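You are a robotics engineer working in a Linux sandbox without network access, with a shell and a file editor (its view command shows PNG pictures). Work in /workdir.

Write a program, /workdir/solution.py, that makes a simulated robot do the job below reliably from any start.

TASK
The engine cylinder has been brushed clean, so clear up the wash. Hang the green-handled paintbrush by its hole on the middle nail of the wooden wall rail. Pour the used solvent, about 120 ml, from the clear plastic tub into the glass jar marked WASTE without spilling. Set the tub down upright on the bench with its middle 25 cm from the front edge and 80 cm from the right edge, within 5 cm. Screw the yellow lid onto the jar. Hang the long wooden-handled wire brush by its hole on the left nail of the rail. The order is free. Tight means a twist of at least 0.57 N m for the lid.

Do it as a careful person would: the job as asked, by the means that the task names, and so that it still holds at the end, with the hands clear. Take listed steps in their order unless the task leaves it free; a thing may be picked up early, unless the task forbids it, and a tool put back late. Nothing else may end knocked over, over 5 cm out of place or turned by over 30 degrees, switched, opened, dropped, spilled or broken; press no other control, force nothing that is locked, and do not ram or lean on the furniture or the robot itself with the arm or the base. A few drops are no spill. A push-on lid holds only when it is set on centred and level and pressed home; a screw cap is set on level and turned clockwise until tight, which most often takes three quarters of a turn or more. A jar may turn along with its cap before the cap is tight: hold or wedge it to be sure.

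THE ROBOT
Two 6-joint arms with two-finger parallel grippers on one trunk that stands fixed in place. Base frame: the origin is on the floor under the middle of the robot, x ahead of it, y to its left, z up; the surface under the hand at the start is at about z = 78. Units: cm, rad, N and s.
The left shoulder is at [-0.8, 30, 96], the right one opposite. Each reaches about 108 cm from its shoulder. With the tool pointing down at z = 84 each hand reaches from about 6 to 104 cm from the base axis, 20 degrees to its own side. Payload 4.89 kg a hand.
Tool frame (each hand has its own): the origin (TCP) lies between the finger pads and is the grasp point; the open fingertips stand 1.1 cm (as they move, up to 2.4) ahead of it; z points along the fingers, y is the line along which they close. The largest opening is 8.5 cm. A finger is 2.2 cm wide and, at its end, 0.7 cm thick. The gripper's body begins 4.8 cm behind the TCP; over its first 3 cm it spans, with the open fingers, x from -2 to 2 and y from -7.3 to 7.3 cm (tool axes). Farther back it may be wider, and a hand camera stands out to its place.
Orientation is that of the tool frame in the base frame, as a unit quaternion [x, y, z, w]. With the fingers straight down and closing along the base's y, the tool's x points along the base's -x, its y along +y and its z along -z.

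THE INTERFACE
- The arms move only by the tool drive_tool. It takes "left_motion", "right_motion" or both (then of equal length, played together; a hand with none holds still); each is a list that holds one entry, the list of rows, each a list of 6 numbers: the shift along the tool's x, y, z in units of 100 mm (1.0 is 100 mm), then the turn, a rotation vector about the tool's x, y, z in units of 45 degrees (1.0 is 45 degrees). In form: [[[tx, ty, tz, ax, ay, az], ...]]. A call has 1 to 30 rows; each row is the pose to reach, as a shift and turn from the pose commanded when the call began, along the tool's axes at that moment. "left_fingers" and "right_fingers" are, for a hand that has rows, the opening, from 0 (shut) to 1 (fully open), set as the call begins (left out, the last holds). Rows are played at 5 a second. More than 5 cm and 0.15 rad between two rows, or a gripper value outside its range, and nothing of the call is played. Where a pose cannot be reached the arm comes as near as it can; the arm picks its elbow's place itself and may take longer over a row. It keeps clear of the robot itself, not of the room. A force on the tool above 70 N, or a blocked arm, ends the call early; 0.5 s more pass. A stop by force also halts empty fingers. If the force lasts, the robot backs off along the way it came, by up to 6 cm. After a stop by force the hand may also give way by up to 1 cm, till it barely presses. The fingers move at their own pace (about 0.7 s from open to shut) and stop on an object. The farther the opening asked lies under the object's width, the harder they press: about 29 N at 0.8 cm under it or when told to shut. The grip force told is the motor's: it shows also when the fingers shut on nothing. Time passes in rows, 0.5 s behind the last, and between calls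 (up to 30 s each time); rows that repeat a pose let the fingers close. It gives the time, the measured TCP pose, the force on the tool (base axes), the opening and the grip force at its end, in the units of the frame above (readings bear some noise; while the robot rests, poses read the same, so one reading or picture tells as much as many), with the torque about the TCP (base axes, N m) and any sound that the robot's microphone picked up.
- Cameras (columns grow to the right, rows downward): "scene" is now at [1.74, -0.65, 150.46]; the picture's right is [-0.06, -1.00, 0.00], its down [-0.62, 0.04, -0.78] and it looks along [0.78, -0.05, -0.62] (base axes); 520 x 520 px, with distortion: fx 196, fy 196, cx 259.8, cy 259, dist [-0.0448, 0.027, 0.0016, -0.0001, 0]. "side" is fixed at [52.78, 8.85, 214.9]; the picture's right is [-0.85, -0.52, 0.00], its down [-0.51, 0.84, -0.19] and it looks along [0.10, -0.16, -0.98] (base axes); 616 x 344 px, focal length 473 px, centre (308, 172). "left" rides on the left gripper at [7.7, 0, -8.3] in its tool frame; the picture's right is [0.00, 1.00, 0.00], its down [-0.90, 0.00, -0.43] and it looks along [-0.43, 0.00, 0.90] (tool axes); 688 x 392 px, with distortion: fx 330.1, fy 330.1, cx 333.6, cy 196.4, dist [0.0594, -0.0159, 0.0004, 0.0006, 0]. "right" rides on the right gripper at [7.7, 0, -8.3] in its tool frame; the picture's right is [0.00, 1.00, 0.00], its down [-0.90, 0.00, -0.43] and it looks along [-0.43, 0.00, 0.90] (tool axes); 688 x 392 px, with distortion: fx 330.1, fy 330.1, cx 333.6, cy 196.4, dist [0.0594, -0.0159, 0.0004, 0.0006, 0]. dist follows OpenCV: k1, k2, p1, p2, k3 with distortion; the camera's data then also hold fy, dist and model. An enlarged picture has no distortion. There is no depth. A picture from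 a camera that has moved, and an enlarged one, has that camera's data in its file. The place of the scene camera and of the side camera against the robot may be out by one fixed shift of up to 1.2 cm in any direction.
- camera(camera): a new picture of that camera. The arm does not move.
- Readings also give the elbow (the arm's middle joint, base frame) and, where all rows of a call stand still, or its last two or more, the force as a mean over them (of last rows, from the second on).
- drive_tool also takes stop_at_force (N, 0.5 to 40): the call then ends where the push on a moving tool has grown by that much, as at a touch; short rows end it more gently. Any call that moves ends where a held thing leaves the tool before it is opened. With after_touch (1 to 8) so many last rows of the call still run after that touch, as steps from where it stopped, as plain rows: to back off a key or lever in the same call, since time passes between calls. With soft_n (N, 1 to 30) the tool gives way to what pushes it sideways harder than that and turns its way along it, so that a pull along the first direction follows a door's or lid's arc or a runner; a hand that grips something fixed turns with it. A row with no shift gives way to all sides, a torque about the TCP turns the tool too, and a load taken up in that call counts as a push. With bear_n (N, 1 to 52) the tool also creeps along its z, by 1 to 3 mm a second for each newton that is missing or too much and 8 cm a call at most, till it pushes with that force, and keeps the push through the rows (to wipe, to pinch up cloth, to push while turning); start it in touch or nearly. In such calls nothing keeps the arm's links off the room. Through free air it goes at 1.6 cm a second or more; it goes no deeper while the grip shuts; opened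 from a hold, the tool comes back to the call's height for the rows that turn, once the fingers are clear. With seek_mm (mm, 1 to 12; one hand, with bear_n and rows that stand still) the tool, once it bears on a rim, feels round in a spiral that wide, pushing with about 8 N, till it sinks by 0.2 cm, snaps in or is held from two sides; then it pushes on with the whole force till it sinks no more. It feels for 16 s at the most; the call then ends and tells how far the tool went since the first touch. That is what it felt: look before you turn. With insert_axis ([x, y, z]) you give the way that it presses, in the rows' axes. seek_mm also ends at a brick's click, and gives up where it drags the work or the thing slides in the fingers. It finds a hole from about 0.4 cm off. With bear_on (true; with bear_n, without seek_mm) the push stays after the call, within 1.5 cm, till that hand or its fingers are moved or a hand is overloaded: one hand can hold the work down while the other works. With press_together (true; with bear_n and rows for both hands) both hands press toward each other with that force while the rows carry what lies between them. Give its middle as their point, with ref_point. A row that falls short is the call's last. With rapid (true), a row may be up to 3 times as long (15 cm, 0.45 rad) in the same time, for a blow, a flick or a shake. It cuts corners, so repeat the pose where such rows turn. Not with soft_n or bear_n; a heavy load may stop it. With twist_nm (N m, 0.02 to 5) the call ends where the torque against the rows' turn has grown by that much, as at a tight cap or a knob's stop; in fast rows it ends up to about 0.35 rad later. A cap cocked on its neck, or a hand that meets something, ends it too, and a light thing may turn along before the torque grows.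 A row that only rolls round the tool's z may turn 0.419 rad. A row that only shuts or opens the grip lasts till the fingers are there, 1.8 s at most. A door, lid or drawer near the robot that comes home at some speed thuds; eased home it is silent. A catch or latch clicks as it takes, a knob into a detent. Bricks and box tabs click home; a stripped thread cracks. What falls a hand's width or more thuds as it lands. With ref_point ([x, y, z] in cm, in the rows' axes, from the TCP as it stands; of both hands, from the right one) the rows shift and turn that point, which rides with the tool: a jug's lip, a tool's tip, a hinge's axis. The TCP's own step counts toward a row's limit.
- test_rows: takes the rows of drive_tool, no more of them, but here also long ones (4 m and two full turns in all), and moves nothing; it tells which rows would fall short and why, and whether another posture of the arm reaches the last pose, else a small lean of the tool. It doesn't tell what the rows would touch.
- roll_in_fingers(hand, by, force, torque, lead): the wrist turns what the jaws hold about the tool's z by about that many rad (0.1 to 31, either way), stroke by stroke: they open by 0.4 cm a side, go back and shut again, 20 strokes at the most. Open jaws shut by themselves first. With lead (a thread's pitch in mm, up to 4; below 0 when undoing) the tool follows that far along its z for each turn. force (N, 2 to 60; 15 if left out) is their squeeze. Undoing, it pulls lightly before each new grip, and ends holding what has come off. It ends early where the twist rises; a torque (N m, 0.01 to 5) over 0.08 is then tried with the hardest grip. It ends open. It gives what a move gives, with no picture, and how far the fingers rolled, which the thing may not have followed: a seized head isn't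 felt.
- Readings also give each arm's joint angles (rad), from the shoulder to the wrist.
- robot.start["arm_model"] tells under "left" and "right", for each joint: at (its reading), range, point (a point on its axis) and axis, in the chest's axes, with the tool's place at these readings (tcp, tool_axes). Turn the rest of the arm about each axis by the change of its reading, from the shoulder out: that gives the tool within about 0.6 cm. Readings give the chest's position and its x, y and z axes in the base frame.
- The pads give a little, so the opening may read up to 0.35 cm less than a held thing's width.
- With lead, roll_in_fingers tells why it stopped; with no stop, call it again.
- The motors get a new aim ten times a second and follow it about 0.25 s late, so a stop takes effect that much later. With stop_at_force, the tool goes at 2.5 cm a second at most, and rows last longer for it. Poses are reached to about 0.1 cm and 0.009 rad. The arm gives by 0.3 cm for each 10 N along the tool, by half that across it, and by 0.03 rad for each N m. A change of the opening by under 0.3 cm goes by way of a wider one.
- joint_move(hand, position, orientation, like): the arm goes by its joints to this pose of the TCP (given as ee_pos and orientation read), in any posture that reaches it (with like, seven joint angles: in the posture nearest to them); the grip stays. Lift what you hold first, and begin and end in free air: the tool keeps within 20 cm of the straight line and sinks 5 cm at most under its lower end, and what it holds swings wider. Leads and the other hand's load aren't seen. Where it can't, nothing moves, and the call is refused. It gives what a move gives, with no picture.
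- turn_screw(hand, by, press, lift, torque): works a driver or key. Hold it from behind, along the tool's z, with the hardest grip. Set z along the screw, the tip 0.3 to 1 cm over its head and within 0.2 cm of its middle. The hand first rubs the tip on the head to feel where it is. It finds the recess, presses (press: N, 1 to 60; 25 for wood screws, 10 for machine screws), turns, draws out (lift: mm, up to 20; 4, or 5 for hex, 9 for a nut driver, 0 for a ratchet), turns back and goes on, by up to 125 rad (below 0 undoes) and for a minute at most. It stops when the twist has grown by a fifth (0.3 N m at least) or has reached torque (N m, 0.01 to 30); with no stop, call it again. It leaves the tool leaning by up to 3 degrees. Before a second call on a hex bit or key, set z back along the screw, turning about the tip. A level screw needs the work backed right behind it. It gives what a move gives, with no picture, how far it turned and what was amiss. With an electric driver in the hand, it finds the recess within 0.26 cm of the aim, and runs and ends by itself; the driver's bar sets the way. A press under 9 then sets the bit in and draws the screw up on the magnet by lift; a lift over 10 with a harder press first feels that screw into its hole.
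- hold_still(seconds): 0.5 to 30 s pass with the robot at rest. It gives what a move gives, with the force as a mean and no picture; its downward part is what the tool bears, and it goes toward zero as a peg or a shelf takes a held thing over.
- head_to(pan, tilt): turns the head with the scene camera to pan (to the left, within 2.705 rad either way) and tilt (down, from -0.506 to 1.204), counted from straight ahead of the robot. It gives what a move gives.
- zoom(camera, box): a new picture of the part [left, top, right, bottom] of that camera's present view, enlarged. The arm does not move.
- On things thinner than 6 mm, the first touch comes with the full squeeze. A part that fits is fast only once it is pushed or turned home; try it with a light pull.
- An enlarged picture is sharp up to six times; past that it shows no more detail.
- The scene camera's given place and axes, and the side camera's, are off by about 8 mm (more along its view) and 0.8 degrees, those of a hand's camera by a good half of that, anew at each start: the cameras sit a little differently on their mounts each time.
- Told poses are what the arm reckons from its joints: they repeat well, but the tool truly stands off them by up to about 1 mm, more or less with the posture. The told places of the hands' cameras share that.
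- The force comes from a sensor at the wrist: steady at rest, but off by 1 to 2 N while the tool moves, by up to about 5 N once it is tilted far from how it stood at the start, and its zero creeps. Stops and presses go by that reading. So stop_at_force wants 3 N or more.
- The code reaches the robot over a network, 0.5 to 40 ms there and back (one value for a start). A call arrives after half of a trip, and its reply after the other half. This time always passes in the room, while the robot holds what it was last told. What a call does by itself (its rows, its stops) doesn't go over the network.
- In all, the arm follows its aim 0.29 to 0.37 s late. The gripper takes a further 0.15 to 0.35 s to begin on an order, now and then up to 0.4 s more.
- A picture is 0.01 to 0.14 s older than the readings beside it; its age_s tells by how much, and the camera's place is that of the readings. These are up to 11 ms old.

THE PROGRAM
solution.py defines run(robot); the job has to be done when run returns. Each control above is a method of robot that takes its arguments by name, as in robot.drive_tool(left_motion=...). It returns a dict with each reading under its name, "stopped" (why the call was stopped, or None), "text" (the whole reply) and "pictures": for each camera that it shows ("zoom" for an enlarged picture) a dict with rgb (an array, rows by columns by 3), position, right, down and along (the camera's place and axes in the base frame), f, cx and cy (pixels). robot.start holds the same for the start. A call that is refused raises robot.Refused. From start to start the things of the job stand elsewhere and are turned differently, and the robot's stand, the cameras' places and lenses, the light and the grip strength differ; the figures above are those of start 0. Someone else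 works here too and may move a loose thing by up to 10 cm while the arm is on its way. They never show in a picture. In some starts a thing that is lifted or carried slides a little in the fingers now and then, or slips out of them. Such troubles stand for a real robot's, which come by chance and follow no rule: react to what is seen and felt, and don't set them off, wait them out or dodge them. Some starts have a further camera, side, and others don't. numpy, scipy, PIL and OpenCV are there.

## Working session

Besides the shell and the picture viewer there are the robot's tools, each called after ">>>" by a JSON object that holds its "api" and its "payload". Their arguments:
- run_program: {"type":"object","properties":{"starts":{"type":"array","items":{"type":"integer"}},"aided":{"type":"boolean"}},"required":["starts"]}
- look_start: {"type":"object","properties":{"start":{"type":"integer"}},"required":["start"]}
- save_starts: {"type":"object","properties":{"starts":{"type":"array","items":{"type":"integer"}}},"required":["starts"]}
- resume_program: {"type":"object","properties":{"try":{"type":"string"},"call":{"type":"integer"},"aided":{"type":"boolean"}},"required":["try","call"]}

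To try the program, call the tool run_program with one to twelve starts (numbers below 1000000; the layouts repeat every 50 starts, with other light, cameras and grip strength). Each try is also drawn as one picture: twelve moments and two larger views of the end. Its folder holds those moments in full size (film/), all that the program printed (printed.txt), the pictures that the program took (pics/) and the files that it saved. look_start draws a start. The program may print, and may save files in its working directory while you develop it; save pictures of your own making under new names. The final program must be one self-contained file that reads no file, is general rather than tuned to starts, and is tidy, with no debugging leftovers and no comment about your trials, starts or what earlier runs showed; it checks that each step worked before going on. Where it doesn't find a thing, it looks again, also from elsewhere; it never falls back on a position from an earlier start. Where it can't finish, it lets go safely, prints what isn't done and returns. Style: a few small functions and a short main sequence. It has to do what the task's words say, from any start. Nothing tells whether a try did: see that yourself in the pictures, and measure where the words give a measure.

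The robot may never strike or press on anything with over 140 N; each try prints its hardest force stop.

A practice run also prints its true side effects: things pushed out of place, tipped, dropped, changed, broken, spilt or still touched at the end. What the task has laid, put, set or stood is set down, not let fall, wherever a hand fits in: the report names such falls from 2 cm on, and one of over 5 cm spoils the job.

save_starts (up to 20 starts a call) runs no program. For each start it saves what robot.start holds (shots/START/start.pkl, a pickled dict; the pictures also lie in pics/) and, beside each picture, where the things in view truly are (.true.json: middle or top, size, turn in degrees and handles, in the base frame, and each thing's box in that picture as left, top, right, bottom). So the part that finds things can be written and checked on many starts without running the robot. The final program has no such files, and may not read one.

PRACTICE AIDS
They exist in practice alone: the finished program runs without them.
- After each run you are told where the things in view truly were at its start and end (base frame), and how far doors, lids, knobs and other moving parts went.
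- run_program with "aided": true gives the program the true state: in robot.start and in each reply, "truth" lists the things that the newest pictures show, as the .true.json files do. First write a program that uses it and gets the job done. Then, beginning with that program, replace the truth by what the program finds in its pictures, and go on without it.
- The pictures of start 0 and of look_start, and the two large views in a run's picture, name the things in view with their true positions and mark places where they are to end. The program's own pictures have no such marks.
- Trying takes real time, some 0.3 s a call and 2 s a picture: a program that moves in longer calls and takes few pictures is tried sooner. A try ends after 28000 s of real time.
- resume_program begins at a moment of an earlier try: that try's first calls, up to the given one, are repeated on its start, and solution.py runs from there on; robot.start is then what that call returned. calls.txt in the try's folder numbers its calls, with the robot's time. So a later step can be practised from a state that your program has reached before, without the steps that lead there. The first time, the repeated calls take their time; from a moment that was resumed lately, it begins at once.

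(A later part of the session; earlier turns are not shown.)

```bash
cd /workdir/dev; wc -l main.py dbg.py; cat -n main.py | sed -n 1,420p
```

```text
  945 main.py
   65 dbg.py
 1010 total
     1	"""Clears up the wash: hangs both brushes, empties the tub into the jar, sets it down, screws the lid on.
     2	
     3	Lengths are in cm. A pose is a 4 x 4 matrix, in the base frame unless said otherwise.
     4	"""
     5	from collections import namedtuple
     6	
     7	import cv2
     8	import numpy as np
     9	from numpy import radians as rad
    10	from numpy.linalg import inv, norm
    11	from scipy.optimize import least_squares
    12	from scipy.spatial.distance import cdist
    13	from scipy.spatial.transform import Rotation
    14	
    15	X, Y, Z = np.eye(3)
    16	BENCH = 78.0      # height of the bench top
    17	CRUISE = 104.0    # TCP height at which a hand and its load pass over the things on the bench
    18	OPEN = 8.5        # widest opening of the fingers
    19	TIPS = 2.4        # shut fingertips ahead of the TCP
    20	
    21	
    22	class Failed(Exception):
    23	    """A step did not work."""
    24	
    25	
    26	# ---------------------------------------------------------------- geometry
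    27	
    28	def unit(v):
    29	    return np.asarray(v, float) / norm(v, axis=-1, keepdims=True)
    30	
    31	
    32	def heading(angle):
    33	    return np.array([np.cos(angle), np.sin(angle), 0.0])
    34	
    35	
    36	def pose(origin, z, x):
    37	    z = unit(z)
    38	    x = unit(x - z * np.dot(x, z))
    39	    return np.vstack([np.column_stack([x, np.cross(z, x), z, origin]), [0, 0, 0, 1]])
    40	
    41	
    42	def shift(*v):
    43	    return pose(np.ravel(v), Z, X)
    44	
    45	
    46	def turn(vector):
    47	    T = np.eye(4)
    48	    T[:3, :3] = Rotation.from_rotvec(vector).as_matrix()
    49	    return T
    50	
    51	
    52	def rotvec(T):
    53	    return Rotation.from_matrix(T[:3, :3]).as_rotvec()
    54	
    55	
    56	def at(T):
    57	    return T[:3, 3]
    58	
    59	
    60	def apply(T, points):
    61	    return np.asarray(points, float) @ T[:3, :3].T + at(T)
    62	
    63	
    64	def placed(T, origin):
    65	    return shift(origin - at(T)) @ T
    66	
    67	
    68	def between(A, B, step=4.0, angle=0.13):
    69	    """Poses in even steps on the straight way from A to B."""
    70	    way, spin = at(B) - at(A), rotvec(inv(A) @ B)
    71	    n = int(max(norm(way) / step, norm(spin) / angle)) + 1
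    72	    return [shift(way * k / n) @ A @ turn(spin * k / n) for k in range(1, n + 1)]
    73	
    74	
    75	def grid(span, scale):
    76	    """x and y of a square of half-side span, with scale points to the cm."""
    77	    ticks = np.arange(-round(span * scale), round(span * scale) + 1) / scale
    78	    return np.meshgrid(ticks, ticks)
    79	
    80	
    81	# ---------------------------------------------------------------- the robot
    82	
    83	UPPER_ARM, FOREARM, SIDESTEP, WRIST, HAND = 42.5, 39.2, 13.4, 10.0, 24.2
    84	ARM_BASE = np.array([6.0, -42.0, 96.0])    # of the right arm; the left one is its mirror image
    85	JOINT_LOW = np.array([-2.96, -1.65, -np.inf, -1.15, 0.3, -3.05])
    86	JOINT_HIGH = np.array([2.96, 1.95, 2.86, 4.76, 2.84, 3.05])
    87	
    88	
    89	class Picture:
    90	    """A hand camera's picture, with its colour cast and the error of its mount taken out."""
    91	
    92	    def __init__(self, data, mount_error, cast):
    93	        self.rgb = (data["rgb"] / cast).astype(np.float32)
    94	        self.pose = pose(data["position"], data["along"], data["right"]) @ mount_error
    95	        self.lens = np.array([[data["f"], 0, data["cx"]], [0, data.get("fy", data["f"]), data["cy"]], [0, 0, 1]])
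    96	        self.dist = np.zeros(5) if data.get("dist") is None else np.array(data["dist"], float)
    97	
    98	    def pixel(self, points, camera=None):
    99	        local = apply(inv(self.pose if camera is None else camera), points)
   100	        x, y = (np.clip(local[..., i] / np.maximum(local[..., 2], 0.1), -1.5, 1.5) for i in (0, 1))
   101	        k1, k2, p1, p2, k3 = self.dist
   102	        r = x * x + y * y
   103	        gain = 1 + r * (k1 + r * (k2 + r * k3)) + 2 * (p1 * y + p2 * x)
   104	        return np.stack([x * gain + p2 * r, y * gain + p1 * r], -1) * self.lens.diagonal()[:2] + self.lens[:2, 2]
   105	
   106	    def ray(self, pixels):
   107	        xy = cv2.undistortPoints(np.array(pixels, float).reshape(-1, 1, 2), self.lens, self.dist)
   108	        return unit(xy.reshape(np.shape(pixels)) @ self.pose[:3, :2].T + self.pose[:3, 2])
   109	
   110	    def flatten(self, plane, span, scale):
   111	        """The picture as it falls on the xy plane of a pose; black where it shows nothing."""
   112	        x, y = grid(span, scale)
   113	        pixels = self.pixel(apply(plane, np.dstack([x, y, 0 * x])))
   114	        return cv2.remap(self.rgb, pixels.astype(np.float32), None, cv2.INTER_LINEAR)
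   115	
   116	
   117	class Arm:
   118	    def __init__(self, robot, side):
   119	        self.robot, self.side = robot, side
   120	        self.sign = 1 if side == "right" else -1
   121	        self.mirror = np.diag([1.0, self.sign, 1, 1])
   122	        self.mount_error, self.cast = np.eye(4), np.ones(3)
   123	        self.read(robot.start)
   124	        self.aim = self.pose
   125	        self.taken_at = None    # where the hand picked up what it holds
   126	        self.first = Picture(robot.start["pictures"][side], self.mount_error, self.cast)
   127	        self.mount = inv(self.pose) @ self.first.pose
   128	
   129	    def read(self, reply):
   130	        place, quaternion, self.force, self.moment, self.gap = (
   131	            np.array(reply[f"{self.side}_{key}"], float)
   132	            for key in ("ee_pos", "orientation", "wrist_force", "moment", "finger_gap"))
   133	        self.pose = shift(place) @ turn(Rotation.from_quat(quaternion).as_rotvec())
   134	
   135	    def joints(self, T):
   136	        """Joint angles for a tool pose, and how much farther the arm could stretch."""
   137	        x, _, z, origin = (self.mirror @ T @ self.mirror)[:3].T
   138	        centre = origin - HAND * z - ARM_BASE
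   139	        q1 = np.arctan2(centre[1], centre[0]) - np.arcsin(min(1, SIDESTEP / norm(centre[:2])))
   140	        out, across = heading(q1), heading(q1 + np.pi / 2)
   141	        link = unit(np.cross(z, across))
   142	        far, high = np.array([out, Z]) @ (centre - WRIST * link)
   143	        q3 = np.arccos(np.clip((far**2 + high**2 - UPPER_ARM**2 - FOREARM**2) / (2 * UPPER_ARM * FOREARM), -1, 1))
   144	        q2 = np.arctan2(far, high) - np.arctan2(FOREARM * np.sin(q3), UPPER_ARM + FOREARM * np.cos(q3))
   145	        q4 = (q2 + q3 + np.arctan2(link[2], link @ out) + 1.33) % (2 * np.pi) - 1.33
   146	        q6 = np.arctan2(x @ np.cross(link, z), -x @ link)
   147	        return np.array([q1, q2, q3, q4, np.arccos(z @ across), q6]), UPPER_ARM + FOREARM - np.hypot(far, high)
   148	
   149	    def attitude(self, q):
   150	        """The tool's orientation at these joint angles."""
   151	        T = turn(Z * q[0]) @ turn(Y * (np.pi + q[1] + q[2] - q[3])) @ turn(X * (q[4] - np.pi / 2)) @ turn(Z * q[5])
   152	        return self.mirror @ T @ self.mirror
   153	
   154	    def rolled(self, T, roll):
   155	        """T turned about its z until the last joint stands at roll."""
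   156	        return T @ turn(Z * self.sign * (roll - self.joints(T)[0][5]))
   157	
   158	    def drawn_in(self, T):
   159	        """T shifted toward the arm's base as far as its reach asks for."""
   160	        for _ in range(3):
   161	            T = shift(min(self.joints(T)[1] - 0.5, 0) * self.outward(at(T))) @ T
   162	        return T
   163	
   164	    def above(self, T):
   165	        return self.drawn_in(shift(Z * max(0, CRUISE - T[2, 3])) @ T)
   166	
   167	    def outward(self, spot):
   168	        return unit((spot - apply(self.mirror, ARM_BASE)) * [1, 1, 0])
   169	
   170	    def slack(self, T, load=()):
   171	        """The least room, in cm, to the end of the arm's reach, to its joint limits and to the robot's body."""
   172	        q, stretch = self.joints(T)
   173	        out, aside = heading(q[0]), SIDESTEP * heading(q[0] + np.pi / 2)
   174	        elbow = ARM_BASE + UPPER_ARM * (np.sin(q[1]) * out + np.cos(q[1]) * Z)
   175	        wrist = elbow + FOREARM * (np.sin(q[1] + q[2]) * out + np.cos(q[1] + q[2]) * Z)
   176	        chain = [ARM_BASE, ARM_BASE + aside, elbow + aside, elbow, wrist]
   177	        links = np.linspace(chain[:-1], chain[1:], 9).reshape(-1, 3)
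   178	        hand = apply(self.mirror @ T, [[10, 0, -9], [0, 0, -10], *load])
   179	        return min(stretch, 20 * min(*(q - JOINT_LOW), *(JOINT_HIGH - q)), cdist(links, hand).min() - 7,
   180	                   hand[:, 0].min() - 17, apply(T, -HAND * Z)[0] - 22, wrist[2] - BENCH - 19)
   181	
   182	    def drive(self, path, grip=None, **options):
   183	        """Plays a list of poses; gives the reason if it was stopped on the way."""
   184	        if grip is not None:
   185	            options[f"{self.side}_fingers"] = grip / OPEN
   186	        for start in range(0, len(path), 30):
   187	            part = path[start:start + 30]
   188	            rows = [[*(at(D) / 10), *(rotvec(D) / rad(45))] for D in inv(self.aim) @ np.array(part)]
   189	            reply = self.robot.drive_tool(**{f"{self.side}_motion": [rows]}, **options)
   190	            self.read(reply)
   191	            self.aim = part[-1]
   192	            if reply["stopped"] or norm(at(self.pose) - at(self.aim)) > 3:
   193	                self.aim = self.pose if norm(rows[-1][3:]) > 0.01 else placed(self.aim, at(self.pose))
   194	                return reply["stopped"] or "a pose was out of reach"
   195	        return None
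   196	
   197	    def follow(self, path, grip=None):
   198	        """Plays a list of poses through free air and comes to rest."""
   199	        stopped = self.drive(path + path[-1:] * 2, grip)
   200	        if stopped:
   201	            raise Failed(f"the {self.side} arm did not get through ({stopped})")
   202	        if norm(at(self.pose) - at(self.aim)) > 0.15:
   203	            self.aim = placed(self.aim, at(self.pose))
   204	
   205	    def line(self, T, step=4.0, grip=None):
   206	        self.follow(between(self.aim, T, step), grip)
   207	
   208	    def feel(self, T, force=5, step=0.3):
   209	        """Creeps toward T; tells whether it touched something on the way."""
   210	        return bool(self.drive(between(self.aim, T, step) + [T], stop_at_force=force))
   211	
   212	    def withdraw(self, T):
   213	        """Eases out of a contact; fingers that come free stop a call, so it goes on after a stop."""
   214	        for _ in range(4):
   215	            if not self.drive(between(self.aim, T, 0.3)):
   216	                return
   217	
   218	    def travel(self, T, grip=None):
   219	        """Goes straight and smoothly to T, turning the way that the wrist allows; a level load stays level."""
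   220	        start, a, b = self.aim, self.joints(self.aim)[0], self.joints(T)[0]
   221	        way, spin, swing = at(T) - at(start), rotvec(T @ inv(start)), self.sign * ((b - a)[0] - (b - a)[5])
   222	        yaw = spin[2] + 2 * np.pi * round((swing - spin[2]) / (2 * np.pi))
   223	        n = int(max(np.abs(b - a).max() / 0.09, norm(way) / 2.5)) + 2
   224	        path = [start]
   225	        for k in (1 - np.cos(np.linspace(0, np.pi, n + 1)[1:])) / 2:
   226	            facing = turn(Z * yaw * k) @ start if norm(spin[:2]) < 0.1 else self.attitude(a + (b - a) * k)
   227	            path += between(path[-1], self.drawn_in(placed(facing, at(start) + way * k)), 4.9, 0.148)
   228	        self.follow(path[1:] + between(path[-1], T), grip)
   229	
   230	    def hop(self, T, grip=None):
   231	        """Goes to T over the top of the things on the bench."""
   232	        if len(between(self.aim, T, 2, 0.2)) > 1:
   233	            self.rise()
   234	            self.travel(self.above(T), grip)
   235	        self.line(T, 2, grip)
   236	
   237	    def grip(self, opening):
   238	        self.drive([self.aim] * 4, opening)
   239	
   240	    def rise(self):
   241	        if self.aim[2, 3] < CRUISE - 1:
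   242	            self.line(self.above(self.aim), 2)
   243	
   244	    def park(self):
   245	        self.rise()
   246	        self.travel(pose([42, -58 * self.sign, 122], -Z, -X))
   247	
   248	    def look(self):
   249	        data = self.robot.camera(camera=self.side)["pictures"][self.side]
   250	        return Picture(data, self.mount_error, self.cast)
   251	
   252	    def zoom(self, point, radius):
   253	        """An enlarged picture of what lies within radius of a point."""
   254	        camera = self.pose @ self.mount @ self.mount_error
   255	        centre, size = self.first.pixel(point, camera), np.array(self.first.rgb.shape[1::-1])
   256	        if (centre < 0).any() or (centre > size).any():
   257	            raise Failed("a place to look at is out of the camera's view")
   258	        half = radius * self.first.lens[0, 0] / apply(inv(camera), point)[2]
   259	        box = [int(v) for v in (*np.maximum(centre - half, 0), *np.minimum(centre + half, size))]
   260	        data = self.robot.zoom(camera=self.side, box=box)["pictures"]["zoom"]
   261	        return Picture(data, self.mount_error, self.cast)
   262	
   263	
   264	# ---------------------------------------------------------------- what the things look like
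   265	
   266	def ramp(value, low, high):
   267	    return np.clip((value - low) / (high - low), 0, 1)
   268	
   269	
   270	def narrow(image, width):
   271	    """Keeps what stands out in streaks under width pixels wide."""
   272	    return cv2.morphologyEx(image, cv2.MORPH_TOPHAT, cv2.getStructuringElement(cv2.MORPH_ELLIPSE, (int(width) | 1,) * 2))
   273	
   274	
   275	def yellow(rgb, scale):
   276	    r, g, b = cv2.split(rgb)
   277	    return ramp(np.minimum(r, g) - b, 45, 85)
   278	
   279	
   280	def tinged_yellow(rgb):
   281	    """Yellow of any brightness, so also the lid's shaded side."""
   282	    r, g, b = cv2.split(cv2.GaussianBlur(rgb, (0, 0), 1))
   283	    return np.minimum(r, g) - b > 0.3 * (np.maximum(r, g) + 10)
   284	
   285	
   286	def yellow_streak(rgb, scale):
   287	    r, g, b = cv2.split(rgb)
   288	    return ramp(narrow(np.minimum(r, g) - b, scale) / (np.maximum(r, g) + 60), 0.03, 0.14)
   289	
   290	
   291	def green(rgb, scale):
   292	    r, g, b = cv2.split(rgb)
   293	    return ramp((g - np.maximum(r, b)) / (g + 60), 0.12, 0.26)
   294	
   295	
   296	def wood(rgb, scale):
   297	    r, g, b = cv2.split(rgb)
   298	    return np.minimum(ramp((r - b) / (r + 60), 0.06, 0.16), ramp((r - g) / (r + 60), 0.01, 0.06))
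   299	
   300	
   301	def pale_streak(rgb, scale):
   302	    light = np.log(cv2.GaussianBlur(rgb.min(-1), (0, 0), 0.12 * scale) + 10)
   303	    return ramp(narrow(light, 1.6 * scale), 0.05, 0.3)
   304	
   305	
   306	def disc(radius, bore=-1):
   307	    return lambda x, y: (np.hypot(x, y) < radius) & (np.hypot(x, y) > bore)
   308	
   309	
   310	def handle(stations, half_widths):
   311	    return lambda x, y: np.abs(y) < np.interp(x, stations, half_widths, left=0, right=0)
   312	
   313	
   314	def tub_rim(x, y):
   315	    return disc(2.0, 1.3)(np.maximum(np.abs(x) - 5.8, 0), np.maximum(np.abs(y) - 3.45, 0))
   316	
   317	
   318	# A thing is known by the colour of a level outline; outlines has one for each way it may lie, by height over the bench.
   319	# It reaches size from its middle and repeats itself after symmetry degrees. A brush's x points toward its hole.
   320	Thing = namedtuple("Thing", "name colour outlines size symmetry contrast")
   321	LID_RADIUS, JAR_RING, JAR_MOUTH, LID_SEAT, TUB_HEIGHT, ON_SIDE = 4.26, 12.4, 13.8, 14.4, 5.5, 1.5
   322	GREEN_HANDLE = handle([-6, -5, -4, -2.8, 0, 2.2, 4, 5, 6], [1.75, 1.3, 0.75, 0.65, 0.95, 1.2, 1.0, 0.65, 0])
   323	WOODEN_STOCK = handle([-13.3, -13, -12, -1, 0.5, 2, 10, 12.2, 13, 13.3],
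   324	                      [0, 0.9, 1.5, 1.5, 1.05, 0.95, 1.17, 1.17, 0.75, 0])
   325	WOODEN_EDGE = handle([-13.3, 13.3], [0.8, 0.8])
   326	LID = Thing("lid", yellow, ((1.4, disc(LID_RADIUS)),), 4.3, 1, 0.5)
   327	LID_ON_JAR = Thing("lid on the jar", yellow, ((LID_SEAT, disc(LID_RADIUS)),), 4.3, 1, 0.6)
   328	JAR = Thing("jar", yellow_streak, ((JAR_RING, disc(4.18, 3.82)),), 5.0, 1, 0.28)
   329	TUB = Thing("tub", pale_streak, ((TUB_HEIGHT, tub_rim),), 8.8, 180, 0.36)
   330	PAINTBRUSH = Thing("paintbrush", green, ((TUB_HEIGHT + 0.6, GREEN_HANDLE), (0.6, GREEN_HANDLE)), 6.3, 360, 0.5)
   331	WIRE_BRUSH = Thing("wire brush", wood, ((3.4, WOODEN_STOCK), (0.7, WOODEN_STOCK), (ON_SIDE, WOODEN_EDGE)),
   332	                   13.3, 360, 0.58)
   333	
   334	
   335	# ---------------------------------------------------------------- seeing
   336	
   337	def blobs(mask, width):
   338	    """Outlines of the parts of a mask that are at least width pixels wide."""
   339	    mask = cv2.morphologyEx(np.uint8(mask), cv2.MORPH_OPEN, np.ones((width, width)))
   340	    return cv2.findContours(mask, cv2.RETR_EXTERNAL, cv2.CHAIN_APPROX_NONE)[0]
   341	
   342	
   343	def match(picture, thing, outline, plane, span, scale, angles):
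   344	    """The best contrast of a thing's outline within span of a plane's origin, and the thing's pose there."""
   345	    x, y = grid(thing.size + 1, scale)
   346	    image = thing.colour(picture.flatten(plane, span + thing.size + 1, scale), scale)
   347	    border = cv2.getStructuringElement(cv2.MORPH_ELLIPSE, (int(1.5 * scale) | 1,) * 2)
   348	    fits = []
   349	    for a in rad(angles):
   350	        inside = outline(x * np.cos(a) + y * np.sin(a), y * np.cos(a) - x * np.sin(a)).astype(np.float32)
   351	        around = cv2.dilate(inside, border) - inside
   352	        contrast = cv2.matchTemplate(image, inside / inside.sum() - around / around.sum(), cv2.TM_CCORR)
   353	        _, best, _, spot = cv2.minMaxLoc(cv2.GaussianBlur(contrast, (0, 0), 0.06 * scale))
   354	        fits.append((best, plane @ shift(*(np.array(spot) - len(contrast) // 2) / scale, 0) @ turn(Z * a)))
   355	    return max(fits, key=lambda fit: fit[0])
   356	
   357	
   358	def locate(picture, thing, near, span):
   359	    """The pose of a thing that the picture shows within span of a place, or None."""
   360	    angles, fine = np.arange(0, thing.symmetry, 3), np.arange(-3, 3.1, 0.5) if thing.symmetry > 1 else [0]
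   361	    fits = []
   362	    for height, outline in thing.outlines:
   363	        _, place = match(picture, thing, outline, shift(*near[:2], BENCH + height), span, 4, angles)
   364	        fits.append(match(picture, thing, outline, place, 1, 16, fine))
   365	    contrast, place = max(fits, key=lambda fit: fit[0])
   366	    DEBUG(contrast, place, [round(f[0], 2) for f in fits])
   367	    return place if contrast > thing.contrast else None
   368	
   369	
   370	def sight_circle(picture, guess, radius, window):
   371	    """The middle of the round hole or nail tip near a guess; its distance is judged by its size."""
   372	    eye, scale = at(picture.pose), 80
   373	    plane = pose(guess, guess - eye, picture.pose[:3, 0])
   374	    image = cv2.GaussianBlur(np.log(picture.flatten(plane, window + radius, scale) + 20), (0, 0), 1.5)
   375	    slope_x, slope_y = cv2.Sobel(image, -1, 1, 0), cv2.Sobel(image, -1, 0, 1)
   376	    spokes = np.float32([heading(a)[:2] for a in rad(np.arange(0, 360, 15))])
   377	    edges = [ramp(norm(slope_x * c + slope_y * s, axis=-1) - 2 * norm(slope_y * c - slope_x * s, axis=-1), 0, 2) ** 0.5
   378	             for c, s in spokes]
   379	    fits = []
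   380	    for size in np.geomspace(0.72, 1.38, 27):
   381	        votes = sum(cv2.warpAffine(edge, np.column_stack([np.eye(2), -size * radius * scale * spoke]), edge.shape)
   382	                    for edge, spoke in zip(edges, spokes))
   383	        _, best, _, spot = cv2.minMaxLoc(cv2.GaussianBlur(votes, (0, 0), 1))
   384	        fits.append((best * (1 - 0.2 * abs(size - 1)), spot, size))
   385	    _, spot, size = max(fits)
   386	    DEBUG(max(fits)[0] / 24, size)
   387	    return eye + (apply(plane, [*(np.array(spot) - len(image) // 2) / scale, 0]) - eye) / size
   388	
   389	
   390	def overlook(arm, spot, distance):
   391	    """A pose that points at a spot from above, leaning no more than the arm's reach asks for."""
   392	    out = arm.outward(spot)
   393	    leans = [np.sin(a) * out - np.cos(a) * Z for a in rad([0, 10, -10, 20, 30, 40])]
   394	    views = [arm.rolled(pose(spot - distance * z, z, -out), 0) @ shift(3 * X) for z in leans]
   395	    return max(views, key=lambda T: min(arm.slack(T), 3))
   396	
   397	
   398	def search(arm, thing, seen):
   399	    """Looks for a thing from high up, first where it was last seen, then over all the bench within reach."""
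   400	    spots = [np.array([x, y * arm.sign, BENCH]) for x, y in ((42, -30), (66, -28), (35, -12), (55, 0), (40, -55))]
   401	    for spot in ([at(seen[thing])] if thing in seen else []) + spots:
   402	        arm.hop(overlook(arm, spot, 42), OPEN)
   403	        place = locate(arm.look(), thing, spot, 45)
   404	        if place is not None:
   405	            seen[thing] = place
   406	            return
   407	    raise Failed(f"the {thing.name} is nowhere to be seen")
   408	
   409	
   410	def track(arm, thing, seen, viewpoint=None, grip=None):
   411	    """Goes to viewpoint(the thing's pose) until the thing is seen just where expected; tells whether it is."""
   412	    for _ in range(5):
   413	        arm.hop(viewpoint(seen[thing]) if viewpoint else overlook(arm, at(seen[thing]), 2 * thing.size + 11), grip)
   414	        place = locate(arm.look(), thing, at(seen[thing]), 13)
   415	        if place is None:
   416	            return False
   417	        moved, seen[thing] = norm(at(place) - at(seen[thing])), place
   418	        if moved < 0.9:
   419	            return True
   420	    return False
```

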